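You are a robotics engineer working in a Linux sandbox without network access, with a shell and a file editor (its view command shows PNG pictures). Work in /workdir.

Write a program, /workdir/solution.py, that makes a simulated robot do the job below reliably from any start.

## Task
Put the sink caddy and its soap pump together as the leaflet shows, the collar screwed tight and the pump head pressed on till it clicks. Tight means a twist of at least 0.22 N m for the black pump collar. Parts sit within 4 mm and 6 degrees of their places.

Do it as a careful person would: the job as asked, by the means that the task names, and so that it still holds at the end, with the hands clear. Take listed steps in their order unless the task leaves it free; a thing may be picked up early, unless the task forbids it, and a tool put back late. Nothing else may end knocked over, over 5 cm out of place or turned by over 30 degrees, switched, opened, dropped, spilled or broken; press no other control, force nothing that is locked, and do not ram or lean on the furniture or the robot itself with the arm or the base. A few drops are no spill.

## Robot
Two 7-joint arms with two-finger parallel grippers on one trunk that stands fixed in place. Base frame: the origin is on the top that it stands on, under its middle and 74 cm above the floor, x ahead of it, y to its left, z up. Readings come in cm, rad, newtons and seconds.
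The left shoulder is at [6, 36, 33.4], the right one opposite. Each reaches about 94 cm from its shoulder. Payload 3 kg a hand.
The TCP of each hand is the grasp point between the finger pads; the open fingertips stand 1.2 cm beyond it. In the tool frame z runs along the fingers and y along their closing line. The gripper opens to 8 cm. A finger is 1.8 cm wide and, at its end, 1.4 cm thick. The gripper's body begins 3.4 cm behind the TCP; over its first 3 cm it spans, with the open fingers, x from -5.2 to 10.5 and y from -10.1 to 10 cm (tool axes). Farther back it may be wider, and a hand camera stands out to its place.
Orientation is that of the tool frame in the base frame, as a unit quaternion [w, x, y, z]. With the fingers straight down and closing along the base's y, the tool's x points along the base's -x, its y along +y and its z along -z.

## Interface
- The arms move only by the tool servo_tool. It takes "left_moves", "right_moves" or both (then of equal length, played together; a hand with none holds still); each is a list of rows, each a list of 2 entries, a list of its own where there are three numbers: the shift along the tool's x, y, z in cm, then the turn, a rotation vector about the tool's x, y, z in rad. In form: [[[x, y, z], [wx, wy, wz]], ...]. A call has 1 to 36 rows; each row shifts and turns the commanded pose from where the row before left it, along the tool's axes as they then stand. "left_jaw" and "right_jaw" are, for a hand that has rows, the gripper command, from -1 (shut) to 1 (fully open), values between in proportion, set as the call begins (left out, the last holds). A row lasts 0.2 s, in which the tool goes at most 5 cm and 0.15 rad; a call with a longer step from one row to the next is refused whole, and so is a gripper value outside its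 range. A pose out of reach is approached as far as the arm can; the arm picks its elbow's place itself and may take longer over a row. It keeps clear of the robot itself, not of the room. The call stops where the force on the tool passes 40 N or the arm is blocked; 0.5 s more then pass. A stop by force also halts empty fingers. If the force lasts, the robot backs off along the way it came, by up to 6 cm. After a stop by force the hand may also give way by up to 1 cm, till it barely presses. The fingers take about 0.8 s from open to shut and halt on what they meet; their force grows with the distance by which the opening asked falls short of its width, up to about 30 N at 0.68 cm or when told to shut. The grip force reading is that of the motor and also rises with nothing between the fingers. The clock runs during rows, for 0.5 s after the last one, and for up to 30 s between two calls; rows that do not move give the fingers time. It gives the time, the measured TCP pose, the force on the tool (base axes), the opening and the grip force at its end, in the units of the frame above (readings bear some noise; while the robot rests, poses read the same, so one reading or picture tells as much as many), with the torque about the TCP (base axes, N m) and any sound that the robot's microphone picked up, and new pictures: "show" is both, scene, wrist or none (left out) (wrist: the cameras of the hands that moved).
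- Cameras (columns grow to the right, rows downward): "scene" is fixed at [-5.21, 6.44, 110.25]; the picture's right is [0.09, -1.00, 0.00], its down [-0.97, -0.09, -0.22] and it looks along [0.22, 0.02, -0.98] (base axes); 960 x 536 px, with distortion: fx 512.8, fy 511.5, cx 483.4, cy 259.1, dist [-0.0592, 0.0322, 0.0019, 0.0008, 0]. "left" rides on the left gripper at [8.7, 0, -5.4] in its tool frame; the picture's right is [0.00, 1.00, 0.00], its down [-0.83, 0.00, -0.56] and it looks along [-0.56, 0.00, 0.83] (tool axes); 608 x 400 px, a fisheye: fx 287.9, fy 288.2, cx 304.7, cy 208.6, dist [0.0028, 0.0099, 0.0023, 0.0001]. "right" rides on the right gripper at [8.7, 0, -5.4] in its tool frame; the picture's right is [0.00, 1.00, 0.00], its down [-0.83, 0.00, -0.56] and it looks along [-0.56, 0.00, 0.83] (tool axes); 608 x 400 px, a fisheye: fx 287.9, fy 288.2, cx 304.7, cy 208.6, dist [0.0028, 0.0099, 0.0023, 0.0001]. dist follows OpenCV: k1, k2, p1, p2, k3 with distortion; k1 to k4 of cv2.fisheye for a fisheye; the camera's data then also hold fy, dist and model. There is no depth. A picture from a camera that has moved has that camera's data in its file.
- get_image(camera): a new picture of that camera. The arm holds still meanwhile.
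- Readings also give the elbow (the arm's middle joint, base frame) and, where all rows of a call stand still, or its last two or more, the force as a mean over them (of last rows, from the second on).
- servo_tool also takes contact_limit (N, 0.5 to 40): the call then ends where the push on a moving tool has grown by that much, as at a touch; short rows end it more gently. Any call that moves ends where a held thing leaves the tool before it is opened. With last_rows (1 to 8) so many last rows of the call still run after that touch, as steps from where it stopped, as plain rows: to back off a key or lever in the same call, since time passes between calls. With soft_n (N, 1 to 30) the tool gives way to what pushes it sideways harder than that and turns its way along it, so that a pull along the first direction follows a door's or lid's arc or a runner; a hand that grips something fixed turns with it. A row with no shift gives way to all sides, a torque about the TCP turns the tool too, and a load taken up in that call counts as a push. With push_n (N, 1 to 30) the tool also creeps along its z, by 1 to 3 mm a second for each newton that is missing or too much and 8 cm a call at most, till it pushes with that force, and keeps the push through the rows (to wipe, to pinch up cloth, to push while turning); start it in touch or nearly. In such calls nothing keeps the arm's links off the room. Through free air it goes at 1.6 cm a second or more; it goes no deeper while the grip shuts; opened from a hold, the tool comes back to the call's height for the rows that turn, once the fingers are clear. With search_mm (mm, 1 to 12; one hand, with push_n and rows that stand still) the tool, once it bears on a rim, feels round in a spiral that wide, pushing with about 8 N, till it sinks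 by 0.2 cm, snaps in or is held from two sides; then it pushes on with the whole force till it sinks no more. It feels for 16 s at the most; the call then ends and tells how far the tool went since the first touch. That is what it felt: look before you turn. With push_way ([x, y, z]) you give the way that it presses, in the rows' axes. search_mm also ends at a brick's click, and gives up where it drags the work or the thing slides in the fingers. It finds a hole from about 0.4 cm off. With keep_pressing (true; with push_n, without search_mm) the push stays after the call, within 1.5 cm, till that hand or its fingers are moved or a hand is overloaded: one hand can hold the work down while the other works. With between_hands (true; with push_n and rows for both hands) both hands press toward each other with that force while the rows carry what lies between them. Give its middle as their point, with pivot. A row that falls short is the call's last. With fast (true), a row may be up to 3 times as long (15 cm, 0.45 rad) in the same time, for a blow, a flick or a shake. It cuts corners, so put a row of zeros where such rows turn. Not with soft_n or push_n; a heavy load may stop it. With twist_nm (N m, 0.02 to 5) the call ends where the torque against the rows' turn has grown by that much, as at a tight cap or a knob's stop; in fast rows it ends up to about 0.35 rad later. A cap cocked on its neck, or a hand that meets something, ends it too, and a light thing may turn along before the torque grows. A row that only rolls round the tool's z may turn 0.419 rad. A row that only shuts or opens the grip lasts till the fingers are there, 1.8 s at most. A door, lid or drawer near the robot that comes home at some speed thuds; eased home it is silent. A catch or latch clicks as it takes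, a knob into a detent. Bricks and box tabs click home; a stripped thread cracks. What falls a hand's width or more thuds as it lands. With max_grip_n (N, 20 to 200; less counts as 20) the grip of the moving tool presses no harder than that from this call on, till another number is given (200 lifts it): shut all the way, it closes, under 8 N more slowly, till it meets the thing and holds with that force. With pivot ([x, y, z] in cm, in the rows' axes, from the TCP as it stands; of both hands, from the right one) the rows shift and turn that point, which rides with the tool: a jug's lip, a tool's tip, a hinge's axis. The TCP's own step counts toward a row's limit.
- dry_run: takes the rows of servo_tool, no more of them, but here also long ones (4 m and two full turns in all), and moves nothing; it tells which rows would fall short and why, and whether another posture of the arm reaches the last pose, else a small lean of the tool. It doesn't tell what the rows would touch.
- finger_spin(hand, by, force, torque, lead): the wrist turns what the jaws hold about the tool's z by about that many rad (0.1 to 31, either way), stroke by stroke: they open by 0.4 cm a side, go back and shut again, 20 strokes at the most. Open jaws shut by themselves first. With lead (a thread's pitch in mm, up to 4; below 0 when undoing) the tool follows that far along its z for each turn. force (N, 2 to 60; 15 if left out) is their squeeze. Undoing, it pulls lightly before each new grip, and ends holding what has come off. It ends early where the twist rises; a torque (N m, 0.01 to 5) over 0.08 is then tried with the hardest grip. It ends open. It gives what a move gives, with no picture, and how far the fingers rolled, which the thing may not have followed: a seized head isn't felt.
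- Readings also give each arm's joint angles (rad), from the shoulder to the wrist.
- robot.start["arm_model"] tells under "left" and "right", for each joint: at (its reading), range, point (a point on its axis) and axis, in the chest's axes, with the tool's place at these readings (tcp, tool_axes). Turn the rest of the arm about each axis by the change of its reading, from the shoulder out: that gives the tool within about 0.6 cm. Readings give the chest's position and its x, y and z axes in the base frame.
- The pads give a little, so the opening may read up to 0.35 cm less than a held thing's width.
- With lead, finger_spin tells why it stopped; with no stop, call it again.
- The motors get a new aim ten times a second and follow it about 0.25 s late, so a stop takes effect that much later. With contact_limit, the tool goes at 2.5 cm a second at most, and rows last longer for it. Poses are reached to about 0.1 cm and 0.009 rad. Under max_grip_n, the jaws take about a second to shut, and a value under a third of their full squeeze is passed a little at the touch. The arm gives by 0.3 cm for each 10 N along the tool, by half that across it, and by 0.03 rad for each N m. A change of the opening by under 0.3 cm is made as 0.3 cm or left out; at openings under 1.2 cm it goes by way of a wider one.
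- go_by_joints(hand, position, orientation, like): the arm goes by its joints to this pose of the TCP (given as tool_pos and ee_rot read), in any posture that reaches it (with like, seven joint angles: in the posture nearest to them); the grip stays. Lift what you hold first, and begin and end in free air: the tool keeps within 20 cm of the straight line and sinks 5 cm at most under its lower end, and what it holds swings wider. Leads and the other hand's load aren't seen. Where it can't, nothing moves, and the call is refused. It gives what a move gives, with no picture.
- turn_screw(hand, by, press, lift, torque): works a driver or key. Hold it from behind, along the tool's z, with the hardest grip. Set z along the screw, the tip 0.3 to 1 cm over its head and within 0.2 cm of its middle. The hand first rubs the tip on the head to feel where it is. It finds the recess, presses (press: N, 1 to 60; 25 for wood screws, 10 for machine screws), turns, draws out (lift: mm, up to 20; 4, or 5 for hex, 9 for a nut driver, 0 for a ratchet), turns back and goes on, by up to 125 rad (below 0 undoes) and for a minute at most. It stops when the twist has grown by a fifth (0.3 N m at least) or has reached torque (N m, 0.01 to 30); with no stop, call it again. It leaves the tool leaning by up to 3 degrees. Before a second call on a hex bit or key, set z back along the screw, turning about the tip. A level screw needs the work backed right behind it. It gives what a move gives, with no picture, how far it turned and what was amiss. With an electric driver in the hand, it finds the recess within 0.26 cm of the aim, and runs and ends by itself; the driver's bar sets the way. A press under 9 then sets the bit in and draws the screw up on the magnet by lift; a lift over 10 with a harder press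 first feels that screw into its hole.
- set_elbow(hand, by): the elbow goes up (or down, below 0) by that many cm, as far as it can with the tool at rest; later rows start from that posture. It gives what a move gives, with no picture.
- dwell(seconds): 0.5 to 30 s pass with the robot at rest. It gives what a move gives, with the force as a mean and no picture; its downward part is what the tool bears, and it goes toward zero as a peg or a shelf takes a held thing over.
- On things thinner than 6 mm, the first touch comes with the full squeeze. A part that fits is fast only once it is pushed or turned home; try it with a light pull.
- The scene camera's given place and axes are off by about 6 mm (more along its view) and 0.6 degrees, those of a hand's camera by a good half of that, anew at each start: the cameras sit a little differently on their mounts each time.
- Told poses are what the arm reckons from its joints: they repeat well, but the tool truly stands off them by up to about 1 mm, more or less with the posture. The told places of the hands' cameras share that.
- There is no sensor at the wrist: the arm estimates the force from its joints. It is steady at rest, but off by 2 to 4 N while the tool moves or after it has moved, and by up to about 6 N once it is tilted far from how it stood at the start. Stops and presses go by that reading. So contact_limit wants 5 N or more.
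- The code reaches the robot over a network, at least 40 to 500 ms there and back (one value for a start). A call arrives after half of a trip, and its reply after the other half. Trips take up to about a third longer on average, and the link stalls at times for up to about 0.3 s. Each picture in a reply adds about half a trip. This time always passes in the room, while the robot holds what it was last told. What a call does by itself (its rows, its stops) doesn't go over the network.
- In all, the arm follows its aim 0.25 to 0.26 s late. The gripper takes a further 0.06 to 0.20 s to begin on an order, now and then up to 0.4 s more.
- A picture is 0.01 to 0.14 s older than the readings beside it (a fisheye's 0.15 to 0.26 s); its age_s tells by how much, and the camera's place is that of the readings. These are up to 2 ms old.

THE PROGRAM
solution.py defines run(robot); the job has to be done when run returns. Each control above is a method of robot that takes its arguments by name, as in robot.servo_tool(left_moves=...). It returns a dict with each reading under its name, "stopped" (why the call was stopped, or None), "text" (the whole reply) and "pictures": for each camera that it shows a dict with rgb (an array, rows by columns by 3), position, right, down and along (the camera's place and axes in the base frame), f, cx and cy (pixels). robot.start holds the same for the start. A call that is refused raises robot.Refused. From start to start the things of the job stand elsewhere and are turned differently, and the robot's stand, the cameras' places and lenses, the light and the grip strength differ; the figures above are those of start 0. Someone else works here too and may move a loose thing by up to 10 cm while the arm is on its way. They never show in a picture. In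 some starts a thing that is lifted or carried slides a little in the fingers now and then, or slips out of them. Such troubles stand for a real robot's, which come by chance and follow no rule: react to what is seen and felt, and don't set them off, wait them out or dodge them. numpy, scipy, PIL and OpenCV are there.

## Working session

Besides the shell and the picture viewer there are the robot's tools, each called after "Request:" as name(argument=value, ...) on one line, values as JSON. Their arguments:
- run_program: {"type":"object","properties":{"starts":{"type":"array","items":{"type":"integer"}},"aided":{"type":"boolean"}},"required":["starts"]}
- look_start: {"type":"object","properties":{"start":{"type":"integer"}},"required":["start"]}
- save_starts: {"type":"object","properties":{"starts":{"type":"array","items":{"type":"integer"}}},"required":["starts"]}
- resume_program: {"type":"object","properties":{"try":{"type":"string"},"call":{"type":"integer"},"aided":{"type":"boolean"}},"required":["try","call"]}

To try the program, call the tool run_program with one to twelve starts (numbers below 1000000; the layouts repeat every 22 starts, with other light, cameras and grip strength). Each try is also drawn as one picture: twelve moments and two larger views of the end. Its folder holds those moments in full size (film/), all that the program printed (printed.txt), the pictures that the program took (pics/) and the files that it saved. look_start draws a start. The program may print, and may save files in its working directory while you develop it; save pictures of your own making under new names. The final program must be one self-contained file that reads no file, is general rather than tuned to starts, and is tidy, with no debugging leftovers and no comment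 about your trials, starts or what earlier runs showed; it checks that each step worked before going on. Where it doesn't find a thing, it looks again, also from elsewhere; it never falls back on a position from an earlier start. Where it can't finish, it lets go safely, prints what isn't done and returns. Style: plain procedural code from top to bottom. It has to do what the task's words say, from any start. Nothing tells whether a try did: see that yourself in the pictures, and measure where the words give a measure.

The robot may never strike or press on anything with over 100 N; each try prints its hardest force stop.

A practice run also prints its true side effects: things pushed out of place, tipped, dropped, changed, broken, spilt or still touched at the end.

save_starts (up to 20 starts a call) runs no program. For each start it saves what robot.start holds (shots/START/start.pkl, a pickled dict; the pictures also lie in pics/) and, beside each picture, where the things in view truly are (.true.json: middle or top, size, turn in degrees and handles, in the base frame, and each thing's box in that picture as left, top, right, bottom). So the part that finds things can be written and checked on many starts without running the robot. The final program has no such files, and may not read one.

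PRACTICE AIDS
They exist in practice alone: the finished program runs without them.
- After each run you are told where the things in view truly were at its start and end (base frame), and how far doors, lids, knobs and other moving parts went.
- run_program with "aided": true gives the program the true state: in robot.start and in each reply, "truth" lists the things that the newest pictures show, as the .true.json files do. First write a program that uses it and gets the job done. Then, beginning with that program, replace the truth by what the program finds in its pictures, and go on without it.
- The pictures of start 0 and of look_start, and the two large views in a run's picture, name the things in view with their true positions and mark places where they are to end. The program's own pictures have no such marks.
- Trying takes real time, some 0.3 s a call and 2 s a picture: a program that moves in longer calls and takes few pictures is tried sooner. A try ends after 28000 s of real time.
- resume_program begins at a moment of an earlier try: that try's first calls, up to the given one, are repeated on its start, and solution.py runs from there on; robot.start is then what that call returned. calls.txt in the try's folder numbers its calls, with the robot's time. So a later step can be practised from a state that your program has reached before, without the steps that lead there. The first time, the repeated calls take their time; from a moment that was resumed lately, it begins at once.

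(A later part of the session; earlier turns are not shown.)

```bash
cd /workdir; cat src/40_see* src/50_arm*
```

```text
# ---------------------------------------------------------------- finding things

SURE = 0.45
BOARDS = ('pump board', 'caddy board')
FURNITURE = ('base', *BOARDS, 'leaflet')
LEVELS = {**{name: [(0, 0, D['Px'], D['Py'], BOARD_TOP)] for name in BOARDS},
          'base': [(0, 0, D['Bx'], D['By'], BASE_TOP), (D['bx'], D['by'], D['bh'], D['bh'], 0.63),
                   (D['gx'], D['gy'], D['ghx'], D['ghy'], D['gz']), (D['cx'], D['cy'], 2.6, 2.6, 1.1)]}
# For each kind: the colour that gives it away, the height at which that shows, and the ways in which it can rest
# (how it is tipped, how it is rolled before that, and how many times it looks the same in a turn on the table).
LOOKS = {
    'base': ('green', 2.4, []), 'pump board': ('blue', 0.8, []), 'caddy board': ('blue', 0.8, []),
    'bottle': ('pale', 5, [(0, 0, 4), (90, 0, 1)]),
    'barrel': ('pale', 1.2, [(88, 0, 1)]),
    'ball': ('glint', 1.0, [(0, 0, 0)]),
    'spring': ('gold', 1.0, [(0, 0, 0), (90, 0, 2)]),
    'plunger': ('red', 0.6, [(0, 0, 0), (94, 0, 1)]),
    'collar': ('black', 1.8, [(0, 0, 0), (180, 0, 0), (90, 0, 1)]),
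    'head': ('steel', 1.7, [(0, 0, 1), (180, 0, 1)]),
    'post': ('wood', 1.0, [(90, 0, 2)]),
    'rail': ('steel', 0.7, [(89, 0, 1)]),
    'cup': ('orange', 2.5, [(0, 0, 0), (180, 0, 0), (90, 0, 1)]),
    'grid': ('wood', 1.2, [(0, 0, 2), (180, 0, 2)]),
    'brush': ('wood', 3.5, [(0, 0, 0), (93, 0, 1)]),
    'stone': ('stone', 2.0, [(0, 0, 2), (90, 0, 2)])}


def ways_to_rest(thing):
    return [(turn(Y * tip * DEG) @ turn(Z * roll * DEG), count) for tip, roll, count in LOOKS[thing.kind][2]]


def ground(points):
    """The height of the table, a board or the base under each point."""
    height = np.zeros(len(points))
    for name, levels in LEVELS.items():
        if name in world.things:
            local = moved(inverse(world.things[name].pose), points)[:, :2]
            for x, y, half_x, half_y, z in levels:
                height[(np.abs(local - [x, y]) < [half_x, half_y]).all(axis=1)] = z
    return height


def on_table(points):
    """Which points are over the free part of the table."""
    x, y = (points - world.origin)[:, :2].T
    feet = [([-1, 0], 9.5)] + [(world.arms[hand].point[0, :2] - [2, 0], 10.5) for hand in HANDS]
    free = np.all([np.linalg.norm(points[:, :2] - middle, axis=1) > radius for middle, radius in feet], axis=0)
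    return free & (np.abs(y) < 58) & (x < 32) & (points[:, 0] > -3)


def square(reach, step):
    """Level offsets on a square grid."""
    line = np.linspace(-reach, reach, 2 * int(round(reach / step)) + 1)
    return np.stack(np.meshgrid(line, line, 0.0, indexing='ij'), axis=-1).reshape(-1, 3)


def settle(thing, pose):
    """The pose in which the thing comes to rest when it is set down like this."""
    for reach in (0.36, 0.08, 0.015, 0.003):
        points = moved(pose, thing.shape.cloud)
        foot = np.append(moved(pose, thing.shape.weight)[:2], points[:, 2].min())
        points = points[points[:, 2] < foot[2] + 1.5]
        slopes = square(reach, reach / 4)
        lifts = (ground(points) - points[:, 2] - slopes @ (points - foot).T).max(axis=1)
        best = (lifts + 0.02 * np.linalg.norm(slopes, axis=1)).argmin()
        pose = shift(Z * lifts[best]) @ turn_about(foot, np.cross(slopes[best], Z)) @ pose
    return pose


def rests_near(thing, pose, reach):
    """The different rests that the thing finds when it is set down like this, give or take reach."""
    found, near = [], np.array([[0, 0, 0], X, -X, Y, -Y])
    spot = moved(pose, thing.shape.weight)
    for offset in near * reach if np.ptp(ground(spot + near * (reach + thing.shape.radius))) else near[:1]:
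        rest = shift(-offset) @ settle(thing, shift(offset) @ pose)
        if all(abs(rest[2, 3] - other[2, 3]) > 0.3 or angle_between(rest[:3, 2], other[:3, 2]) > 0.1 for other in found):
            found.append(rest)
    return found


def rest_poses(thing, spot):
    """For each way in which the thing may rest, its poses at about this spot."""
    step = np.clip(50 / thing.shape.radius, 3, 22)
    if thing.kind in FURNITURE:
        return [[shift(spot * [1, 1, 0]) @ turn(Z * yaw * DEG) @ shift(-thing.shape.middle * [1, 1, 0]) for yaw in np.arange(-7, 8) * step]]
    ways = []
    for lying, count in ways_to_rest(thing):
        ways.append([])
        for yaw in np.linspace(0, 360 / count, pieces(360 / count, step), endpoint=False) if count else [0]:
            pose = shift(spot) @ turn(Z * yaw * DEG) @ lying @ shift(-thing.shape.weight)
            ways[-1] += rests_near(thing, pose, 0.5 + thing.shape.radius / 4)
    return ways


def known_pixels(view, but):
    """The pixels that show things already found; of the boards and the base, only their edges."""
    mask = np.zeros(view.image.shape[:2], np.uint8)
    for thing in world.things.values():
        pose = parent_pose(thing, view) @ thing.pose
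        if thing.name in LEVELS:
            for spot in project(view, moved(pose, thing.shape.edges[:, 0])).astype(int).tolist():
                cv2.circle(mask, spot, 3, 1, -1)
        elif thing.name != but:
            spots = project(view, moved(pose, thing.rough.cloud))
            spots = spots[in_picture(view, spots, -30)].astype(np.int32)
            if len(spots):
                cv2.fillConvexPoly(mask, cv2.convexHull(spots), 1)
    return cv2.dilate(mask, np.ones((3, 3), np.uint8))


def hints(thing, views, centre, reach):
    """Places, the likeliest first, where the views show the thing's colour with edges that nothing known accounts for."""
    colour, height, _ = LOOKS[thing.kind]
    spots = square(reach, 0.5) + centre * [1, 1, 0]
    side, width = int(np.sqrt(len(spots))), 1.5 if colour == 'red' else min(thing.shape.radius * 0.8, 9)
    spots[:, 2] = ground(spots) + height
    total = weight = 0
    for view in views:
        evidence = blur(view.colours[colour], 1.5)
        if colour in ('pale', 'steel', 'wood', 'gold'):
            evidence *= blur(np.linalg.norm(stroke_map(view), axis=2), 2)
        where = project(view, spots)
        eye = camera_pose(view)[:3, 3]
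        seen = in_picture(view, where) & (sample(known_pixels(view, thing.name), where) == 0)
        seen &= on_table(spots + (spots - eye) * (spots[:, 2] / np.maximum(eye[2] - spots[:, 2], 1))[:, None])
        seen[seen] = ~behind_robot(spots[seen], eye, view)
        share = blur(seen.reshape(side, side), width)
        total += np.sqrt(blur((sample(evidence, where) * seen).reshape(side, side), width) * share)
        weight += share
    free = on_table(spots)
    for name, decoy in world.decoys:
        free &= (name != thing.name) | (np.linalg.norm((spots - decoy)[:, :2], axis=1) > 2)
    heat = total / (weight + 1) * free.reshape(side, side)
    peaks = np.flatnonzero((heat == cv2.dilate(heat, np.ones((7, 7), np.uint8))) & (heat > max(0.02, 0.3 * heat.max())))
    return spots[peaks[np.argsort(-heat.ravel()[peaks])]]


def painted(thing, view, blockers):
    """Points on the thing's faces that the view should show, their colours and their shares of the picture."""
    faces = thing.shape.faces[::1 + len(thing.shape.faces) // 150]
    points = moved(thing.pose, faces[:, :3])
    toward = unit(camera_pose(view)[:3, 3] - points)
    share = np.sum(toward @ thing.pose[:3, :3] * faces[:, 3:6], axis=1) * faces[:, 6]
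    keep = np.flatnonzero(share > 0.2 * faces[:, 6])
    keep = keep[in_sight(points[keep] + 0.15 * toward[keep], view, blockers)]
    return points[keep], faces[keep, 7].astype(int), share[keep]


def colour_share(thing, views, offsets, blockers):
    """How much of the thing has the right colour in the views, when it is shifted by each offset; its rarest colour counts most."""
    good, area = np.zeros((len(COLOURS), len(offsets))), np.zeros(len(COLOURS))
    for view in views:
        points, colours, share = painted(thing, view, blockers)
        for k in np.unique(colours):
            where = project(view, points[colours == k] + offsets[:, None])
            good[k] += sample(view.colours[COLOURS[k]], where) @ share[colours == k]
            area[k] += share[colours == k].sum()
    return (good[area > 0] / area[area > 0, None]).min(axis=0) if area.any() else good[0]


def stroke_share(thing, views, offsets, blockers):
    """How well the thing's outline follows the views' edges, when it is shifted by each offset."""
    good, length = np.zeros(len(offsets)), 40.0
    for view in views:
        place, span, _ = outline(variant(thing, shape=thing.rough), view, blockers)
        points = moved(thing.pose, place)
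        stretch = (project(view, moved(thing.pose, place + span * 0.1)) - project(view, points)) * 10
        (u, v), size = unit(stretch).T, np.linalg.norm(stretch, axis=1)
        arrows = sample(view.wide, project(view, points + offsets[:, None]))
        good += arrows[..., 0] @ ((v * v - u * u) * size) - arrows[..., 1] @ (2 * u * v * size)
        length += size.sum()
    return good / length


def prepare(thing, views):
    """Give the views the maps that a search for the thing needs."""
    for view in views:
        view.colours = {COLOURS[k]: colour_map(view, COLOURS[k]) for k in np.unique(thing.shape.faces[:, 7]).astype(int)}
        width = 1.8 + thing.shape.radius / 8
        view.wide = blur(stroke_map(view), width) * width * 1.5


def belief(thing, views):
    """From 0 to 1, how well the views bear out that the thing is where it is thought to be."""
    edges, colour = edge_support(thing, views)[0], colour_share(thing, views, np.zeros((1, 3)), with_neighbours([thing]))[0]
    return np.sqrt(edges) * colour * 1.3 if thing.kind == 'ball' else edges * np.sqrt(min(1, colour * (1 + 2 * (thing.kind == 'plunger'))))


def find_hole(post, views, lead=0):
    """Of the poses in which a post fills the same room, take the one that has its hole where the views show it."""
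    flips = (0, np.pi) if abs(post.pose[2, 2]) < 0.7 else (0,)
    poses = [post.pose @ turn_about(post.shape.middle, Y * flip) @ turn(Z * roll) for flip in flips for roll in (0, np.pi / 2)]
    scores = [(lambda share, length: (share - 0.3) * length)(*edge_support(variant(post, pose=pose), views)) for pose in poses]
    note('  hole', np.array(scores))  # DEV
    post.pose = poses[np.argmax(scores) * (max(scores) > scores[0] + lead)]


def fit_resting(thing, views, reaches):
    """Fit a thing that may rest aslant, then as it would come to rest there; the belief in the better fit is returned."""
    fits, starts = [], [thing.pose]
    if thing.kind not in FURNITURE:
        adjust([thing], views, [loosen_thing(thing, [0.7, 0.7, 0.2, 0.1, 0.1, 0.2])], reaches)
        fits.append((belief(thing, views) * 0.85, thing.pose))
        middle = moved(thing.pose, thing.shape.middle)
        starts = [shift((middle - moved(rest, thing.shape.middle)) * [1, 1, 0]) @ rest for rest in rests_near(thing, thing.pose, 0.6)
                  if angle_between(rest[:3, 2], thing.pose[:3, 2]) < 0.16 or thing.kind == 'ball']
    for thing.pose in starts:
        lean = 0.003 if np.abs(thing.pose[2, :3]).max() > 0.999 else 0.02
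        adjust([thing], views, [loosen_thing(thing, [0.7, 0.7, 0.03, lean, lean, 0.1])], reaches)
        fits.append((belief(thing, views), thing.pose))
    best, thing.pose = max(fits, key=lambda entry: entry[0])
    if thing.kind == 'post':
        find_hole(thing, views)
    return best


def overlaps(thing):
    """Whether the thing would stand inside one that is already found."""
    points = moved(thing.pose, thing.rough.cloud)
    others = obstacles([thing.name, *LEVELS])
    return np.mean(others.query(points, distance_upper_bound=0.4)[0] < 0.4) > 0.2


def best_views(views, spot, count):
    """Some views, from different sides, that show the spot from near."""
    around = spot + np.vstack([np.eye(3), -np.eye(3)[:2]]) * 1.5 + Z * 0.5
    rays = np.array([spot - camera_pose(view)[:3, 3] for view in views])
    worth = np.array([in_sight(around, view, world.things.values()).mean() * view.focal[0] for view in views])
    worth /= np.maximum(np.linalg.norm(rays, axis=1), 25)
    chosen = []
    while len(chosen) < count and worth.max() > 0.8:
        chosen.append(worth.argmax())
        worth *= np.minimum(1, 0.5 + angle_between(rays, rays[chosen[-1]]))
        worth[chosen] = 0
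    return [views[k] for k in chosen]


def match_at(thing, views, ways, offsets):
    """Try the thing's poses, each shifted by these offsets; it is left in the best, and the belief in that is returned."""
    tries = []
    for rank, poses in enumerate(ways):
        found = []
        for thing.pose in poses:
            blockers = with_neighbours([thing])
            scores = stroke_share(thing, views, offsets, blockers)
            found.append((scores.max(), scores, thing.pose))
        found.sort(key=lambda entry: -entry[0])
        for _, scores, thing.pose in found[:4]:
            top = np.argsort(-scores)[:16]
            scores = scores[top] * (0.2 + colour_share(thing, views[:2], offsets[top], blockers))
            tries.append((scores.max() * (0.88 if rank else 1), rank, shift(offsets[top[scores.argmax()]]) @ thing.pose))
    tries.sort(key=lambda entry: -entry[0])
    results, ranks = [(0.0, thing.pose)], []
    for score, rank, thing.pose in tries:
        if score > max(0.02 if thing.kind == 'ball' else 0.05, 0.7 * tries[0][0]) and ranks.count(rank) < 2:
            score = fit_resting(thing, views, (6, 4, 2.5, 1.5) if thing.shape.radius > 5 else (4, 2.5, 1.5))
            results.append((score * (0.88 if rank else 1) * (not overlaps(thing)), thing.pose))
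            ranks.append(rank)
    best, thing.pose = max(results, key=lambda entry: entry[0])
    return best


def perches(kind):
    """The poses in which the boards' holders keep a thing of this kind."""
    board, poses = {'barrel': ('pump board', [shift(D['ax'], D['ay'], BOARD_TOP)]),
                    'post': ('caddy board', [shift(9.5, y, 1) @ turn(Z * np.pi / 2) for y in (6.2, -0.2)]),
                    'rail': ('caddy board', [shift(-1.5 + side * 10.07, -8.1, 2.7) @ turn(-Y * side * np.pi / 2) for side in (1, -1)])
                    }.get(kind, (None, []))
    return [world.things[board].pose @ pose for pose in poses]


def search(name, views, centre, reach, guess=None):
    """Look for the thing in its holder and in the guessed pose, then within reach of the centre; the likeliest find is returned."""
    world.things.pop(name, None)
    thing = make_thing(name, shift(centre))
    prepare(thing, views)
    finds = [(0.0, thing.pose)]

    def likeliest():
        return max(finds, key=lambda entry: entry[0])

    for thing.pose in perches(thing.kind):
        chosen = best_views(views, middle_of(thing), 4)
        if chosen and not overlaps(thing) and np.abs(middle_of(thing) - centre)[:2].max() < reach + 1:
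            adjust([thing], chosen, [loosen_thing(thing, [0.2, 0.2, 0.03, 0.01, 0.01, 0.02])], (4, 2.5, 1.5))
            finds.append((belief(thing, chosen) * 1.15, thing.pose))
            note('  perch', name, finds[-1][0], middle_of(thing), len(chosen))  # DEV
    if guess is not None and likeliest()[0] < SURE:
        thing.pose = guess
        chosen = best_views(views, middle_of(thing), 4)
        finds.append((fit_resting(thing, chosen, (6, 4, 2.5, 1.5)) * 0.9 if chosen else 0.0, thing.pose))
    span = 0.7 + thing.shape.radius * (0.75 if name in ('bottle', *FURNITURE) else 0.5)
    for spot in hints(thing, views, centre, reach)[:6] if likeliest()[0] < SURE else []:
        chosen = best_views(views, spot, 4)
        if chosen and likeliest()[0] < SURE:
            finds.append((match_at(thing, chosen, rest_poses(thing, spot), square(span, 0.28 + span / 30)), thing.pose))
            note('  try', name, spot, finds[-1][0], middle_of(thing), len(chosen))  # DEV
    thing.belief, thing.pose = likeliest()
    note('search', name, thing.belief, middle_of(thing), angle_between(thing.pose[:3, 2], Z) / DEG, 'TRUE', tr(name))  # DEV
    return thing
# ---------------------------------------------------------------- the arms' reach and room

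def make_arm(hand, reply):
    """The arm's joints, and a row of balls (link, middle, radius) that covers its links."""
    model = reply['arm_model'][hand]
    chest = shift(reply['chest position'])
    chest[:3, :3] = np.transpose(reply['chest axes'])
    point, axis = moved(chest, model['point']), unit(np.array(model['axis']) @ chest[:3, :3].T)
    tool = shift(model['tcp'])
    tool[:3, :3] = Rotation.from_matrix(np.transpose(model['tool_axes'])).as_matrix()
    tool = chest @ tool
    shoulder, elbow, wrist = point[0], point[3], point[4]
    upper = unit(point[2] - shoulder)
    fore = axis[4] * np.sign(axis[4] @ (wrist - elbow))
    balls = [(0, shoulder - Z * down, radius) for down, radius in ((28, 7.2), (20, 6.8), (12, 6.8))]
    balls += [(0, shoulder - Z * 28 - X * 7, 10.0)]
    balls += [(1, shoulder + axis[1] * side, 6.6) for side in (-6.5, 0, 6.5)]
    balls += [(2, shoulder + upper * out, 6.6) for out in (10, 17, 24)]
    balls += [(3, elbow + axis[3] * side, 6.2) for side in (-5.5, 0, 5.5)]
    balls += [(4, wrist - fore * back, 6.2) for back in (32, 25)]
    balls += [(5, wrist - fore * back + axis[5] * side, radius)
              for back, radius in ((17, 4.6), (9, 4.6), (0, 5.2)) for side in (-6.5, 0, 6.5)]
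    balls += [(6, moved(tool, -Z * back), radius) for back, radius in ((13, 4.6), (17, 4.6), (21, 5.0), (26, 4.8))]
    balls += [(7, moved(tool, [0, side, -back]), 4.0) for side in (-7, -2.5, 2.5, 7) for back in (6.5, 11)]
    balls += [(7, moved(tool, middle), 2.6) for middle in ([8.7, 0, -5.4], [0, 4, -1], [0, -4, -1], [0, 0, -1])]
    link, middle, radius = (np.array(column) for column in zip(*balls))
    low, high = np.transpose(model['range'])
    return Record(at=np.array(model['at']), point=point, axis=axis, tool=tool, low=low, high=high,
                  link=link, middle=middle, radius=radius, rest=np.array([0, -0.6, 0, 2.5, 0, 1.24, -0.3]))


def link_poses(hand, joints):
    """For rows of joint angles, how each of the eight links has moved."""
    arm = world.arms[hand]
    angle = (np.atleast_2d(joints) - arm.at)[..., None, None]
    cross = np.cross(np.eye(3)[None], arm.axis[:, None])
    steps = np.tile(np.eye(4), (len(angle), 8, 1, 1))
    steps[:, 1:, :3, :3] = np.eye(3) + np.sin(angle) * cross + (1 - np.cos(angle)) * (cross @ cross)
    steps[:, 1:, :3, 3] = arm.point - (steps[:, 1:, :3, :3] @ arm.point[..., None])[..., 0]
    for link in range(2, 8):
        steps[:, link] = steps[:, link - 1] @ steps[:, link]
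    return steps


def tool_poses(hand, joints):
    return link_poses(hand, joints)[:, 7] @ world.arms[hand].tool


def ball_places(hand, joints):
    arm = world.arms[hand]
    links = link_poses(hand, joints)[:, arm.link]
    return (links[..., :3, :3] @ arm.middle[..., None])[..., 0] + links[..., :3, 3]


def solve_joints(hand, goals, seeds, rounds=60, ease=0.0):
    """Joint angles for each goal from its seed, and whether they reach it; ease pulls off the joints' limits."""
    arm = world.arms[hand]
    joints = np.array(np.broadcast_to(seeds, (len(goals), 7)), float)
    for done in range(rounds + 1):
        links = link_poses(hand, joints)
        tool = links[:, 7] @ arm.tool
        miss = np.hstack([(goals[:, :3, 3] - tool[:, :3, 3]) / 30, turn_of(goals @ np.swapaxes(tool * (np.arange(4) < 3), 1, 2))])
        if done == rounds:
            return joints, np.linalg.norm(miss, axis=1) < 0.004
        axis = (links[:, :7, :3, :3] @ arm.axis[..., None])[..., 0]
        point = (links[:, :7, :3, :3] @ arm.point[..., None])[..., 0] + links[:, :7, :3, 3]
        rates = np.swapaxes(np.concatenate([np.cross(axis, tool[:, None, :3, 3] - point) / 30, axis], axis=2), 1, 2)
        pull = np.exp((arm.low - joints) / 0.15) - np.exp((joints - arm.high) / 0.15)
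        pull = pull * ease * (done < rounds - 12)
        rest = miss - (rates @ pull[..., None])[..., 0]
        square = rates @ np.swapaxes(rates, 1, 2) + np.eye(6) * 0.002
        step = pull + (np.swapaxes(rates, 1, 2) @ np.linalg.solve(square, rest[..., None]))[..., 0]
        step *= np.minimum(1, 0.4 / (np.abs(step).max(axis=1, keepdims=True) + 1e-9))
        joints = np.clip(joints + step, arm.low + 0.02, arm.high - 0.02)


@cache
def hand_boxes(gap):
    """Middles and half sizes of boxes, in the tool's axes, that cover the hand with a little to spare."""
    boxes = [((-2.6, -10.5, -10), (2.6, 10.5, -3.15)), ((-3.4, -6, -10), (3.4, 6, -5.5)),
             ((-4.7, -9.3, -15), (4.7, 9.3, -9.8)), ((-1.5, -10.5, -13), (1.5, 10.5, -9.8)),
             ((-5.5, -2.2, -8.5), (-2, 2.2, -3.8)), ((6.5, -2.0, -7.8), (10.8, 2.0, -3.3)), ((2, -1, -10.3), (7.5, 1, -5.7))]
    for side in (-1, 1):
        boxes += [((-0.95, side * gap / 2, -0.8), (0.95, side * (gap / 2 + 1.45), 1.2)),
                  ((-1.1, side * (gap / 2 + 0.3), -2.0), (1.1, side * (gap / 2 + 2.2), -0.8)),
                  ((-1.2, side * (gap / 2 + 0.6), -3.4), (1.2, side * (gap / 2 + 2.7), -2.0))]
    boxes = np.array(boxes, float)
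    return boxes.mean(axis=1), np.abs(boxes[:, 1] - boxes[:, 0]) / 2


def box_corners(middles, halves):
    signs = np.array([[x, y, z] for x in (-1, 1) for y in (-1, 1) for z in (-1, 1)])
    return (middles[:, None] + halves[:, None] * signs).reshape(-1, 3)


def obstacles(skip=(), above=-1.0):
    """Points on all the known things, but those in skip."""
    clouds = [moved(pose_of(t), t.shape.cloud) for t in world.things.values() if t.name not in skip]
    points = np.concatenate(clouds + [[[0, 0, 500]]])
    return cKDTree(points[points[:, 2] > above])


def wall_room(points):
    """The distance to the walls, the wall shelf, what stands on the next table and, till it is found, where the leaflet may be."""
    x, y, z = np.moveaxis(points - world.origin, -1, 0)
    leaflet = np.max([0.8 * (16 - x) + 0.6 * z, np.abs(y) - 34, z - 26.5], axis=0) + 100 * ('leaflet' in world.things)
    return np.min([40 - x, 59.5 - y, np.maximum(13 - x, 76 - z), np.maximum(y + 61, z - 30), leaflet], axis=0)


def foot_room(tools):
    """The room between the hand and the zones that the robot keeps free round its arms' feet."""
    points = np.array([[7.7, 0, -6.7], [-2.6, 0, -5.4], [0, 7.9, -6], [0, -7.9, -6], [0, 4, -6], [0, -4, -6]])
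    points = points @ np.swapaxes(tools[:, :3, :3], 1, 2) + tools[:, None, :3, 3]
    points[..., 2] -= np.clip(points[..., 2], 7, 11.5)
    return np.min([np.linalg.norm(points - world.arms[hand].point[0] * [1, 1, 0], axis=2) for hand in HANDS], axis=(0, 2)) - 13.6


def box_room(points, gap):
    """The least distance of points, given in the tool's axes, from the hand."""
    x, y, z = points.T.astype(np.float32)
    near = np.flatnonzero((np.abs(x - 2.6) < 12.2) & (np.abs(y) < 14.5) & (np.abs(z + 6.9) < 12.1))
    if len(near) == 0:
        return 4.0
    middles, halves = np.float32(hand_boxes(gap))
    out = [np.abs(values[near] - middles[:, k, None]) - halves[:, k, None] for k, values in enumerate((x, y, z))]
    inside = np.maximum(np.maximum(out[0], out[1]), out[2]).min()
    return float(inside if inside < 0 else np.sqrt(sum(np.maximum(side, 0) ** 2 for side in out).min()))


def hand_room(tools, gap, tree, load=None):
    """The free room, up to 4 cm, round the hand and the points it carries, for each tool pose."""
    tools = np.asarray(tools)
    corners = box_corners(*hand_boxes(gap))
    hull = np.vstack([[[0, -5, -8], [0, 5, -8], [5, 0, -6], [0, 0, -2]], corners, np.zeros((0, 3)) if load is None else load])
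    hull = hull @ np.swapaxes(tools[:, :3, :3], 1, 2) + tools[:, None, :3, 3]
    room = np.minimum(hull[..., 2] - world.floor, wall_room(hull) - 1).min(axis=1).clip(None, foot_room(tools).clip(None, 4))
    close = (tree.query(hull[:, :4], distance_upper_bound=14)[0] < [14, 14, 11, 11.5]).any(axis=1)
    points = tree.data[((tree.data > hull.min(axis=(0, 1)) - 4) & (tree.data < hull.max(axis=(0, 1)) + 4)).all(axis=1)]
    for i in np.flatnonzero(close & (room > -1)):
        room[i] = min(room[i], box_room((points - tools[i, :3, 3]) @ tools[i, :3, :3], gap))
    if load is not None:
        room = np.minimum(room, tree.query(hull[:, -len(load):], distance_upper_bound=4.2)[0].min(axis=1) - 0.2)
    return room


def arms_apart(hand, balls, others):
    """The room between the arm's balls and the other arm in any of its postures."""
    arm, other = world.arms[hand], world.arms[OTHER[hand]]
    theirs = ball_places(OTHER[hand], others)
    apart = cdist(balls[:, arm.link > 1].reshape(-1, 3), theirs.reshape(-1, 3)) - np.tile(other.radius, len(theirs))
    return (apart.min(axis=1).reshape(len(balls), -1) - arm.radius[arm.link > 1]).min(axis=1) - 1.5


def arm_room(hand, joints, tree, others=None):
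    """The free room round the arm's links, for each row of joint angles; others are the other arm's angles."""
    arm = world.arms[hand]
    balls = ball_places(hand, joints)
    links, swinging = (arm.link > 1) & (arm.link < 7), arm.link > 1
    room = np.minimum(wall_room(balls) - 1.5, balls[..., 2] - 0.5 - world.floor)
    room = np.minimum(room, np.minimum(tree.query(balls, distance_upper_bound=14)[0], 14) - 0.5)
    room = (room - arm.radius)[:, links].min(axis=1)
    mast = np.hypot(balls[..., 0] + 1, balls[..., 1]) - np.where(balls[..., 2] < 25, 7.5, 4.5) - arm.radius
    apart = arms_apart(hand, balls, joints_now(OTHER[hand]) if others is None else others)
    outer, inner = arm.link >= 5, arm.link <= 1
    folded = np.linalg.norm(balls[:, outer, None] - balls[:, None, inner], axis=3) - arm.radius[inner]
    folded -= (arm.radius + np.where(arm.link == 6, 2.0, 1.0))[outer, None]
    return np.min([room, mast[:, swinging].min(axis=1), apart, folded.min(axis=(1, 2))], axis=0)


def posture_cost(hand, joints):
    """Low for postures that are far from the joints' limits and free to move every way."""
    arm = world.arms[hand]
    margin = np.minimum(joints - arm.low, arm.high - joints)
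    links = link_poses(hand, joints)
    axis = (links[:, :7, :3, :3] @ arm.axis[..., None])[..., 0]
    point = (links[:, :7, :3, :3] @ arm.point[..., None])[..., 0] + links[:, :7, :3, 3]
    rates = np.concatenate([np.cross(axis, (links[:, 7] @ arm.tool)[:, None, :3, 3] - point) / 30, axis], axis=2)
    freedom = np.linalg.svd(rates, compute_uv=False)[:, -1]
    return (3 * np.exp(-margin / 0.12).sum(axis=1) + 3 * np.exp(-freedom / 0.08)
            + 0.15 * (joints[:, [2, 4]] ** 2).sum(axis=1))


def postures(hand, chains, tree, others=None):
    """For each chain of nearby tool poses, the best joint angles along it and their cost (inf: out of reach)."""
    arm, now = world.arms[hand], joints_now(hand)
    chains = np.asarray(chains)
    seeds = np.array([now, [0, 0, 0, 2.3, 0, 0.8, 0]] + [np.array(seed) * [side, 1, side, 1, side, 1, 1] for side in (-1, 1) for seed in (
        [-0.2, 0.35, 0, 2.85, 2.55, -0.05, 0], [-0.4, 0.3, 0, 2.8, 1.5, 0, 0], [-0.8, 0.3, 1, 2.3, 0, 0.7, 0],
        [-0.9, 0.8, 1.2, 2.0, -1.2, 0.9, 0])])
    goals = np.repeat(chains, len(seeds), axis=0)
    joints = np.tile(seeds, (len(chains), 1))
    fresh = np.arange(len(joints)) % len(seeds) > 0
    bearing = np.arctan2(*(goals[:, 0, 1::-1, 3] - arm.point[0, 1::-1]).T) * arm.axis[0, 2]
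    joints[fresh, 0] += bearing[fresh]
    roll = turn_of(inverse(tool_poses(hand, joints)) @ goals[:, 0])[:, 2] * np.sign(arm.axis[6] @ arm.tool[:3, 2])
    centre = (arm.low[6] + arm.high[6]) / 2
    joints[fresh, 6] = (centre + (joints[:, 6] + roll - centre + np.pi) % (2 * np.pi) - np.pi)[fresh]
    cost, route = np.zeros(len(joints)), []
    for k in range(chains.shape[1]):
        good = np.isfinite(cost)
        joints = joints.copy()
        if good.any():
            joints[good], reached = solve_joints(hand, goals[good, k], joints[good], 14 if k else 50, 0 if k else 0.25)
            room = arm_room(hand, joints[good], tree, others)
            here = posture_cost(hand, joints[good]) + 1.5 * np.exp(-room / 2)
            if k:
                here += 3 * np.maximum(np.abs(joints - route[-1])[good].max(axis=1) - 0.5, 0)
            cost[good] = np.where(reached & (room > 0), np.maximum(cost[good], here), np.inf)
        route.append(joints)
    cost += 0.04 * np.abs(route[0] - now).sum(axis=1)
    best = cost.reshape(len(chains), -1).argmin(axis=1) + np.arange(len(chains)) * len(seeds)
    return np.stack(route, axis=1)[best], cost[best]
```

```bash
cd /workdir; cat src/60_motion* src/65_watch* src/70_plan*
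```

```text
# ---------------------------------------------------------------- moving

def joints_now(hand):
    return np.array(world.reply[hand + '_joint angles'])


def tool_now(hand):
    pose = shift(world.reply[hand + '_tool_pos'])
    pose[:3, :3] = Rotation.from_quat(np.roll(world.reply[hand + '_ee_rot'], -1)).as_matrix()
    return pose


def gap_now(hand):
    return world.reply[hand + '_finger_gap']


def force_now(hand):
    return np.array(world.reply[hand + '_contact_force'])


def held_by(hand):
    return [thing for thing in world.things.values() if thing.hand == hand]


def load_of(hand):
    """Points, in the tool's axes, on what the hand holds."""
    return next((moved(thing.pose, thing.rough.cloud[::3]) for thing in held_by(hand)), None)


def around(hand):
    """The obstacles that this hand has to keep clear of."""
    return obstacles([thing.name for thing in held_by(hand)])


def take_in(reply):
    world.reply = reply
    world.heard += str(reply.get('heard') or '')


def row_between(a, b):
    step = inverse(a) @ b
    return [step[:3, 3].tolist(), turn_of(step).tolist()]


def servo(hand, goals, step=3.0, still=0, **options):
    """Straight moves of the tool through the goals; returns why it stopped short, or None."""
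    poses = [world.aims[hand]]
    for goal in goals:
        start = poses[-1]
        count = pieces(max(np.linalg.norm(goal[:3, 3] - start[:3, 3]) / step,
                           np.linalg.norm(turn_of(inverse(start) @ goal)) / 0.12), 1)
        poses += [blend(start, goal, (k + 1) / count) for k in range(count)]
    poses += poses[-1:] * still
    if 'jaw' in options:
        options[hand + '_jaw'] = options.pop('jaw')
    for first in range(0, len(poses) - 1, 36):
        part = poses[first:first + 37]
        rows = [row_between(a, b) for a, b in zip(part, part[1:])]
        take_in(world.robot.servo_tool(**{hand + '_moves': rows}, **options))
        guided = 'push_n' in options or 'soft_n' in options
        world.aims[hand] = tool_now(hand) if world.reply['stopped'] or guided else part[-1]
        if world.reply['stopped']:
            return world.reply['stopped']
    return None


def glide(hand, goals, step=1.0, **options):
    """Straight moves that have to arrive, with nothing in their way."""
    stop = servo(hand, goals, step, **options)
    for last in (False, True):
        miss = inverse(tool_now(hand)) @ goals[-1]
        if not stop and np.linalg.norm(miss[:3, 3]) < 0.3 and np.linalg.norm(turn_of(miss)) < 0.04:
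            return
        world.aims[hand] = tool_now(hand)
        note('glide missed', hand, stop, miss[:3, 3], turn_of(miss), joints_now(hand), dev_text())  # DEV
        if stop or last:
            world.troubles.append((hand, goals[-1]))
            raise Trouble(f"the {hand} hand did not arrive ({stop or 'out of reach'})")
        stop = servo(hand, goals[-1:], step, **options)


def joint_line(a, b):
    return np.linspace(a, b, pieces(np.abs(b - a).max(), 0.05) + 1)


def route_room(hand, a, b, tree):
    """The least room along the joints' straight way from a to b, beyond what is asked for there."""
    line = joint_line(a, b)
    room = arm_room(hand, line, tree)
    if room.min() < min(0, room[0] - 0.3):
        return -1.0
    tools = tool_poses(hand, line)
    room = hand_room(tools, gap_now(hand), tree, load_of(hand))
    if held_by(hand):
        others = ball_places(OTHER[hand], joints_now(OTHER[hand]))[0]
        apart = [(cdist(moved(tool, load_of(hand)[::4]), others) - world.arms[OTHER[hand]].radius).min() for tool in tools]
        room = np.minimum(room, apart)
    gone = np.linalg.norm(tools[:, :3, 3] - tools[0, :3, 3], axis=1) + 10 * np.abs(line - a).max(axis=1)
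    left = np.linalg.norm(tools[:, :3, 3] - tools[-1, :3, 3], axis=1) + 10 * np.abs(line - b).max(axis=1)
    asked = np.minimum(2.5, np.minimum(room[0] - 0.25 + 0.1 * gone, room[-1] - 0.25 + 0.1 * left))
    return (room - asked).min()


def find_route(hand, goal, tree):
    """Postures that lead from where the arm is to the goal through free air (None: no way was found)."""
    start = joints_now(hand)
    if route_room(hand, start, goal, tree) >= 0:
        return [goal]
    arm, nodes = world.arms[hand], [start, goal]
    for joints in (start, (start + goal) / 2, goal):
        tool = tool_poses(hand, joints)[0]
        outward = unit((tool[:3, 3] - arm.point[0]) * [1, 1, 0])
        lifted = [shift(Z * up + outward * out) @ tool for up, out in ((5, 0), (12, 0), (22, 0), (12, 10), (12, -10), (22, 16))]
        found, reached = solve_joints(hand, np.array(lifted), joints, 25)
        nodes += list(found[reached])
    tried = {(0, 1): False}
    for spreads in ((0.25, 0.5), (0.15, 0.4, 0.8), (0.3, 0.6, 1.0)):
        for spread in spreads:
            part = np.clip(world.random.uniform(-0.3, 1.3, (36, 1)), 0, 1)
            extra = start * part + goal * (1 - part) + world.random.normal(0, spread, (36, 7))
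            extra = np.clip(extra - np.array([0, 1, 0, 1, 0, 0, 0]) * min(spread, 0.4), arm.low + 0.1, arm.high - 0.1)
            free = (arm_room(hand, extra, tree) > 1) & (hand_room(tool_poses(hand, extra), gap_now(hand), tree, load_of(hand)) > 3)
            nodes += list(extra[free])
        length = cdist(nodes, nodes) ** 1.2 + 0.5
        for (i, j), free in tried.items():
            length[i, j] = length[i, j] * 0.7 if free else np.inf
        for _ in range(150):
            before = dijkstra(length, indices=0, return_predecessors=True)[1]
            if before[1] < 0:
                break
            way = [1]
            while way[0] != 0:
                way.insert(0, before[way[0]])
            for i, j in zip(way, way[1:]):
                if (i, j) not in tried:
                    tried[i, j] = route_room(hand, nodes[i], nodes[j], tree) >= 0
                    length[i, j] = length[i, j] * 0.7 if tried[i, j] else np.inf
                if not tried[i, j]:
                    break
            else:
                return [nodes[k] for k in way[1:]]
    return None


def go_leg(hand, joints, goal=None, tries=4):
    """One straight move of the joints: in halves where the tool would swing wide, in part by rows where it is refused."""
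    start = joints_now(hand)
    tools = tool_poses(hand, joint_line(start, joints))
    places = tools[:, :3, 3]
    straight = np.linspace(places[0], places[-1], len(places))
    if np.linalg.norm(places - straight, axis=1).max() > 14 or places[:, 2].min() < straight[:, 2].min() - 3.5:
        go_leg(hand, (start + joints) / 2)
        return go_leg(hand, joints, goal)
    goal = tools[-1] if goal is None else goal
    try:
        take_in(world.robot.go_by_joints(hand=hand, position=goal[:3, 3].tolist(), like=joints.tolist(),
                                         orientation=np.roll(Rotation.from_matrix(goal[:3, :3]).as_quat(), 1).tolist()))
        world.aims[hand] = tool_now(hand) if world.reply['stopped'] else goal
    except world.robot.Refused as refusal:
        if tries == 0 or route_room(hand, start, joints, around(hand)) < -0.5:
            raise Trouble(f'the {hand} arm refused a move ({refusal})')
        if servo(hand, tools[2:len(tools) // tries + 2:2] if tries > 1 else [*tools[2::2], goal]) is None and tries > 1:
            return go_leg(hand, joints, goal, tries - 1)
    if world.reply['stopped']:
        raise Trouble(f"the {hand} arm was stopped ({world.reply['stopped']})")


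def travel(hand, goal, joints, first=True):
    """Take the tool through free air to the goal, which the arm reaches with these joint angles."""
    legs = find_route(hand, joints, around(hand))
    if legs is None and first and not world.parked[OTHER[hand]]:
        park(OTHER[hand], False)
        legs = find_route(hand, joints, around(hand))
    world.troubles.append((hand, goal))
    if legs is None:
        raise Trouble(f'no free way for the {hand} arm')
    world.parked[hand] = False
    for leg in legs[:-1]:
        go_leg(hand, leg)
    go_leg(hand, joints, goal)
    if np.linalg.norm((tool_now(hand) - goal)[:3, 3]) > 0.3:
        world.aims[hand] = tool_now(hand)
        glide(hand, [goal])
    world.troubles.pop()


def park(hand, first=True):
    if not world.parked[hand]:
        rest = world.arms[hand].rest
        travel(hand, tool_poses(hand, rest)[0], rest, first)
        world.parked[hand] = True


def make_way(hand, joints):
    """Park the other arm if it is near any of these postures."""
    if arms_apart(hand, ball_places(hand, joints), joints_now(OTHER[hand])).min() < 2:
        park(OTHER[hand])


def set_jaws(hand, gap, **options):
    if gap == 0 or abs(gap_now(hand) - gap) > 0.25:
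        servo(hand, [], still=1, jaw=float(np.clip(gap / 4 - 1, -1, 1)), **options)


def take_view(camera):
    view = make_view(world.robot.get_image(camera=camera)['pictures'][camera], camera if camera in HANDS else None)
    dev_view(view)  # DEV
    return view


def wake(robot):
    world.robot, world.reply, world.things, world.random = robot, robot.start, {}, np.random.default_rng(1)
    world.arms = {hand: make_arm(hand, robot.start) for hand in HANDS}
    world.aims = {hand: tool_now(hand) for hand in HANDS}
    world.lenses = {hand: inverse(tool_now(hand)) @ told_camera(robot.start['pictures'][hand]) for hand in HANDS}
    world.mounts = {hand: np.eye(4) for hand in HANDS}
    world.whites = {camera: [] for camera in (None, *HANDS)}
    world.samples = {hand: variant(make_view(robot.start['pictures'][hand], hand), slopes=None) for hand in HANDS}
    world.parked, world.troubles, world.decoys, world.built, world.heard = {hand: False for hand in HANDS}, [], [], [], ''
    world.origin, world.floor, world.lowest = np.array([28.0, -5.0, 0.0]), 26.0, 26.0


# ---------------------------------------------------------------- choosing where to look from

def imagined_view(hand, tool, joints):
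    other = OTHER[hand]
    return variant(world.samples[hand], tools={hand: tool, other: tool_now(other)},
                   balls={hand: ball_places(hand, joints)[0], other: ball_places(other, joints_now(other))[0]},
                   boxes={hand: hand_boxes(8), other: hand_boxes(gap_now(other))})


def share_seen(view, point, things):
    """How much of a small cloud round the point these things and the robot leave in view."""
    toward = unit(camera_pose(view)[:3, 3] - point)
    return in_sight(point + toward * 1.5 + np.vstack([np.eye(3), -np.eye(3), [[0, 0, 0]]]) * 0.8, view, things).mean()


def watch(hand, point, cost_of, distances=(17, 21, 26, 32), ignore=(), others=None, content=1.8):
    """Bring the hand's camera to see the point; cost_of rates rays from the camera to the point."""
    lens = world.mounts[hand] @ world.lenses[hand]
    blockers = [t for t in world.things.values() if t.name not in ignore]
    tree = obstacles()
    rays = np.array([turn([-down * DEG, side * DEG, 0])[:3, 2] for side in (0, -30, 30) for down in (0, -18, 18)])
    spots = moved(lens, (rays[:, None] * np.array(distances)[:, None]).reshape(-1, 3))
    tools = [shift(point) @ fingers_down(yaw * DEG, pitch * DEG) @ shift(-spot)
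             for yaw in range(0, 360, 15) for pitch in range(-45, 46, 15) for spot in spots]
    tools = np.array([tool_now(hand)] + tools)
    cameras = tools @ lens
    rays = point - cameras[:, :3, 3]
    costs = (cost_of(unit(rays)) + np.linalg.norm(rays, axis=1) / 7 + 1.5 * angle_between(rays, cameras[:, :3, 2]) ** 2
             + 0.5 * lean_cost(tools) + 2 * ramp(tools[:, 2, 3], 12, 4) + shun(hand, tools))
    others = joints_now(OTHER[hand]) if others is None else others
    set_jaws(hand, 8)
    if costs[0] < costs.min() + content and share_seen(imagined_view(hand, tools[0], joints_now(hand)), point, blockers) > 0.8:
        if arms_apart(hand, ball_places(hand, joints_now(hand)), others)[0] > 0:
            return
    order = 1 + np.argsort(costs[1:] + world.random.random(len(costs) - 1) * 0.6)[:1500]
    theirs = ball_places(OTHER[hand], others).reshape(-1, 3)
    order = order[cdist(tools[order, :3, 3] - tools[order, :3, 2] * 7, theirs).min(axis=1) > 12]
    best = Record(cost=np.inf)
    for batch in np.array_split(order, max(1, len(order) // 60)):
        if len(batch) == 0 or costs[batch].min() + 1.0 > best.cost:
            break
        batch = batch[hand_room(tools[batch], 8, tree) > 2]
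        if len(batch) == 0:
            continue
        routes, extra = postures(hand, tools[batch, None], tree, others)
        for k in np.argsort(extra + costs[batch]):
            cost = extra[k] + costs[batch[k]]
            if cost < best.cost:
                cost += 8 * (1 - share_seen(imagined_view(hand, tools[batch[k]], routes[k, 0]), point, blockers))
            if cost < best.cost:
                best = Record(cost=cost, tool=tools[batch[k]], joints=routes[k, 0])
    if not np.isfinite(best.cost):
        raise Trouble(f'the {hand} camera finds no place to look from')
    note('watch', hand, best.cost, best.tool[:3, 3], best.joints)  # DEV
    travel(hand, best.tool, best.joints)


def glance(hand, point, cost_of, **options):
    """A list with the view of the point, or an empty one if the camera can't get there."""
    for _ in range(2):
        try:
            watch(hand, point, cost_of, **options)
            return [take_view(hand)]
        except Trouble as trouble:
            note('no glance:', trouble)  # DEV
            if 'stopped' in str(trouble):
                raise
    return []


def from_bearing(bearing, slope):
    """A cost for rays that do not run toward this bearing and downward by this slope."""
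    wanted = moved(turn(Z * bearing * DEG) @ turn(Y * slope * DEG), X)
    return lambda rays: 10 * angle_between(rays, wanted) ** 2


def from_afresh(views, point):
    """A cost for rays that run much like those of these views."""
    before = [point - camera_pose(view)[:3, 3] for view in views]
    return lambda rays: 6 * (np.arcsin(-rays[:, 2]) - 0.95) ** 2 + sum(6 * np.exp(-(angle_between(rays, ray) / 0.7) ** 2) for ray in before)


def from_aside(ray, axis, slope=0.5):
    """A cost for rays that tell little more than this one does of a shift across the axis."""
    blind = unit(ray - axis * (ray @ axis))
    return lambda rays: 7 * (rays @ blind) ** 2 + 4 * (np.arcsin(-rays[:, 2]) - slope) ** 2


# ---------------------------------------------------------------- choosing grips

# For each kind: the turns about its axis that look alike, and its grips, the better ones first (bearing, width between
# the pads, the point between them). With its spare grips a thing can only be moved to where it is easier to take.
HOLDS = {
    'bottle': (4, [(0, 5.6, Z * z) for z in (8.2, 6.5, 5.0)]),
    'barrel': (24, [(0, 2.18, Z * z) for z in (11.55, 11.9)]),
    'ball': (24, [(0, 1.4, Z * 0.85)]),
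    'spring': (24, [(0, 1.45, Z * z) for z in (2.05, 1.75)]),
    'plunger': (24, [(0, 0.9, Z * z) for z in (3.7, 3.1)]),
    'collar': (24, [(0, 3.75, Z * z) for z in (2.05, 1.6)]),
    'head': (1, [(side + swing, 2.6, Z * 1.3) for swing in (0, 20, -20, 38, -38) for side in (0, 180)]),
    'post': (2, [(bearing, 1.4, Z * z) for z in (11.2, 9.0, 6.5) for bearing in (90, 0)]),
    'rail': (24, [(0, 1.75, Z * 19.45)]),
    'cup': (24, [(0, 5.6, Z * 3.4)]),
    'grid': (2, [(90, 5.6, (0, y, 1.2)) for y in (0, 1.8, -1.8, 3.2, -3.2)]),
    'brush': (24, [(0, 3.34, Z * 6.4)]),
    'stone': (2, [(90, 3.8, (0, y, 1.6)) for y in (0, 1.6, -1.6)])}
SPARE_GRIPS = {
    'bottle': [(0, 5.6, Z * 2.5), (0, 2.95, Z * 11)],
    'barrel': [(0, 2.18, Z * 8.5), (0, 0.73, Z * 5)],
    'plunger': [(0, 1.44, Z * 0.5)],
    'head': [(side, 0.7, (x, 0, 1.72)) for x in (-2.7, -3.6) for side in (0, 180)],
    'post': [(bearing, 1.4, Z * 3) for bearing in (90, 0)],
    'rail': [(0, 0.98, Z * z) for z in (11, 7, 15)],
    'cup': [(0, 5.6, Z * 2)],
    'brush': [(0, 4.66, Z * 3.3)],
    'stone': [(0, 6.2, (x, 0, 1.6)) for x in (0, 0.9, -0.9)] + [(90, 3.8, (0, 0, 1.3))]}
BACK_OFF = 7.0


def alike(thing):
    """The turns after which the thing looks the same."""
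    count, middle = HOLDS[thing.kind][0], thing.shape.middle
    turns = [turn(Z * 2 * np.pi * k / count) for k in range(count)]
    tips = {'ball': np.arange(-45, 46, 15) * DEG, 'spring': (0, np.pi), 'stone': (0, np.pi)}.get(thing.kind, (0,))
    return np.array([one @ turn_about(middle, Y * tip) for tip in tips for one in turns])


def grips(thing, tight, spare):
    """Ways to hold the thing: the tool's pose in its axes, the width between the pads and a cost.

    For tight places the fingers open less, and the angles are drawn afresh from between the usual ones."""
    count, usual = HOLDS[thing.kind]
    found = []
    for rank, (bearing, width, point) in enumerate(usual + SPARE_GRIPS.get(thing.kind, []) * spare):
        free = count > 4 or (thing.kind == 'head' and width > 2)
        for pitch in (0, 0, 0)[:1 + 2 * tight] if thing.kind == 'ball' else range(-105, 106, 15):
            for across, deep in ((0, 0.5), (0, 0.85), (0.55, 0.85), (-0.55, 0.85)):
                swing, tip = world.random.uniform(-7.5, 7.5, 2) * tight
                pose = shift(point) @ fingers_down((bearing + swing * free) * DEG, (pitch + tip) * DEG) @ shift(-across, 0, -deep)
                if box_room(moved(inverse(pose), thing.shape.cloud), width + 0.25) > 0:
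                    found.append(Record(pose=pose, width=width, open=min(8, width + (0.8 if tight else 1.6)),
                                        cost=min(0.4, 1.6 / len(usual)) * rank + 1.2 * (deep - 0.5) + abs(across)))
    return found


def lean_cost(tools):
    """Upright hands are the easiest to place."""
    return 1.1 * angle_between(tools[..., :3, 2], -Z) ** 2


def best_chain(hand, chains, costs, tree):
    """Of these chains of tool poses, the one that costs least with its arm's posture: number, joints and cost."""
    order = np.argsort(costs)[:np.isfinite(costs).sum()][:16]
    if len(order) == 0:
        return Record(cost=np.inf)
    routes, extra = postures(hand, chains[order], tree, world.arms[OTHER[hand]].rest)
    extra += costs[order] + shun(hand, chains[order, 0])
    return Record(number=order[extra.argmin()], joints=routes[extra.argmin()], cost=extra.min(), chain=chains[order[extra.argmin()]])


def shun(hand, tools):
    """A cost for poses like those at which this hand has met trouble."""
    cost = np.zeros(len(tools))
    for other, tool in world.troubles:
        apart = np.linalg.norm(tools[:, :3, 3] - tool[:3, 3], axis=1) / 8 + np.linalg.norm(turn_of(tools @ inverse(tool)), axis=1) / 0.6
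        cost += 4 * np.exp(-apart ** 2) * (other == hand)
    return cost


def chain_costs(chains, gap, scene):
    """What it costs the hand to pass these chains of poses; the second of each is the tightest."""
    costs = lean_cost(chains[:, 1])
    for k in (1, 0, *range(2, chains.shape[1])):
        free = np.flatnonzero(np.isfinite(costs))
        if len(free):
            costs[free[hand_room(chains[free, k], gap, scene.all) < (0.07 if k == 1 else 0.3)]] = np.inf
    for k in np.flatnonzero(np.isfinite(costs)):
        costs[k] += 2.5 * np.exp(-box_room(moved(inverse(chains[k, 1]), scene.others.data), gap) / 0.6)
    return costs


def make_scene(skip, close=()):
    return Record(all=obstacles(skip), others=obstacles([*skip, *close], BOARD_TOP + 0.1))


def pick_options(thing, grip, scene):
    tools = thing.pose @ alike(thing) @ grip.pose
    lift = shift(Z * (7.5 if thing.kind == 'barrel' else 5))
    chains = np.stack([tools @ shift(-Z * BACK_OFF), tools, lift @ tools, tools @ shift(-Z * 2.5)], axis=1)
    return chains, chain_costs(chains, grip.open, scene)


def place_options(thing, grip, seat, scene):
    """The chains of tool poses that set the thing into the seat; it is let go early where the fingers need it."""
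    poses = seat.pose @ alike(thing)
    for early in np.arange(0, seat.early + 0.01, 0.2):
        tools = shift(-seat.way * early) @ poses @ grip.pose
        chains = np.stack([shift(-seat.way * (seat.depth + 3)) @ poses @ grip.pose, tools, tools @ shift(-Z * BACK_OFF), tools @ shift(-Z * 2.5)], axis=1)
        costs = chain_costs(chains, min(8, grip.width + 1.0), scene) + early + 1.2 * (tools[:, :3, 0] @ Y) ** 2
        if np.isfinite(costs).any():
            break
    return chains, costs


def make_seat(pose, depth, on=(), way=-Z, early=0.0):
    """Where a thing is to go: it comes along way, and is depth cm from its pose when it enters the things it is set on."""
    return Record(pose=pose, depth=depth, on=on, way=np.asarray(way, float), early=early)


def plan_move(thing, seat, hands, tries=3, spare=False, tight=False):
    """The best hand and grip to take the thing to the seat (None: there is none); the first hand is preferred."""
    there, here = make_scene([thing.name], seat.on), make_scene([thing.name])
    turns, options = alike(thing), []
    for grip in grips(thing, tight, spare):
        least = lean_cost(thing.pose @ turns @ grip.pose).min() + lean_cost(seat.pose @ turns @ grip.pose).min()
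        options.append((grip.cost + least, len(options), grip))
    best, patience = None, 8
    for least, _, grip in sorted(options):
        if best and (1.5 * least + 1.2 > best.cost or patience <= 0) or least > 8:
            break
        pick_chains, pick_costs = pick_options(thing, grip, here)
        if not np.isfinite(pick_costs.min()):
            continue
        place_chains, place_costs = place_options(thing, grip, seat, there)
        for rank, hand in enumerate(hands):
            cost = grip.cost + 2.0 * rank
            if not cost + pick_costs.min() + place_costs.min() + 0.7 < (best.cost if best else np.inf):
                continue
            pick = best_chain(hand, pick_chains, pick_costs, here.all)
            place = best_chain(hand, place_chains, place_costs, there.all) if np.isfinite(pick.cost) else pick
            cost += pick.cost + place.cost
            patience -= bool(best)
            if cost < (best.cost if best else np.inf):
                best = Record(hand=hand, grip=grip, cost=cost, pick=pick, turn=turns[pick.number], place=place)
    return best if best or tries == 1 else plan_move(thing, seat, hands, tries - 1, spare, True)
```

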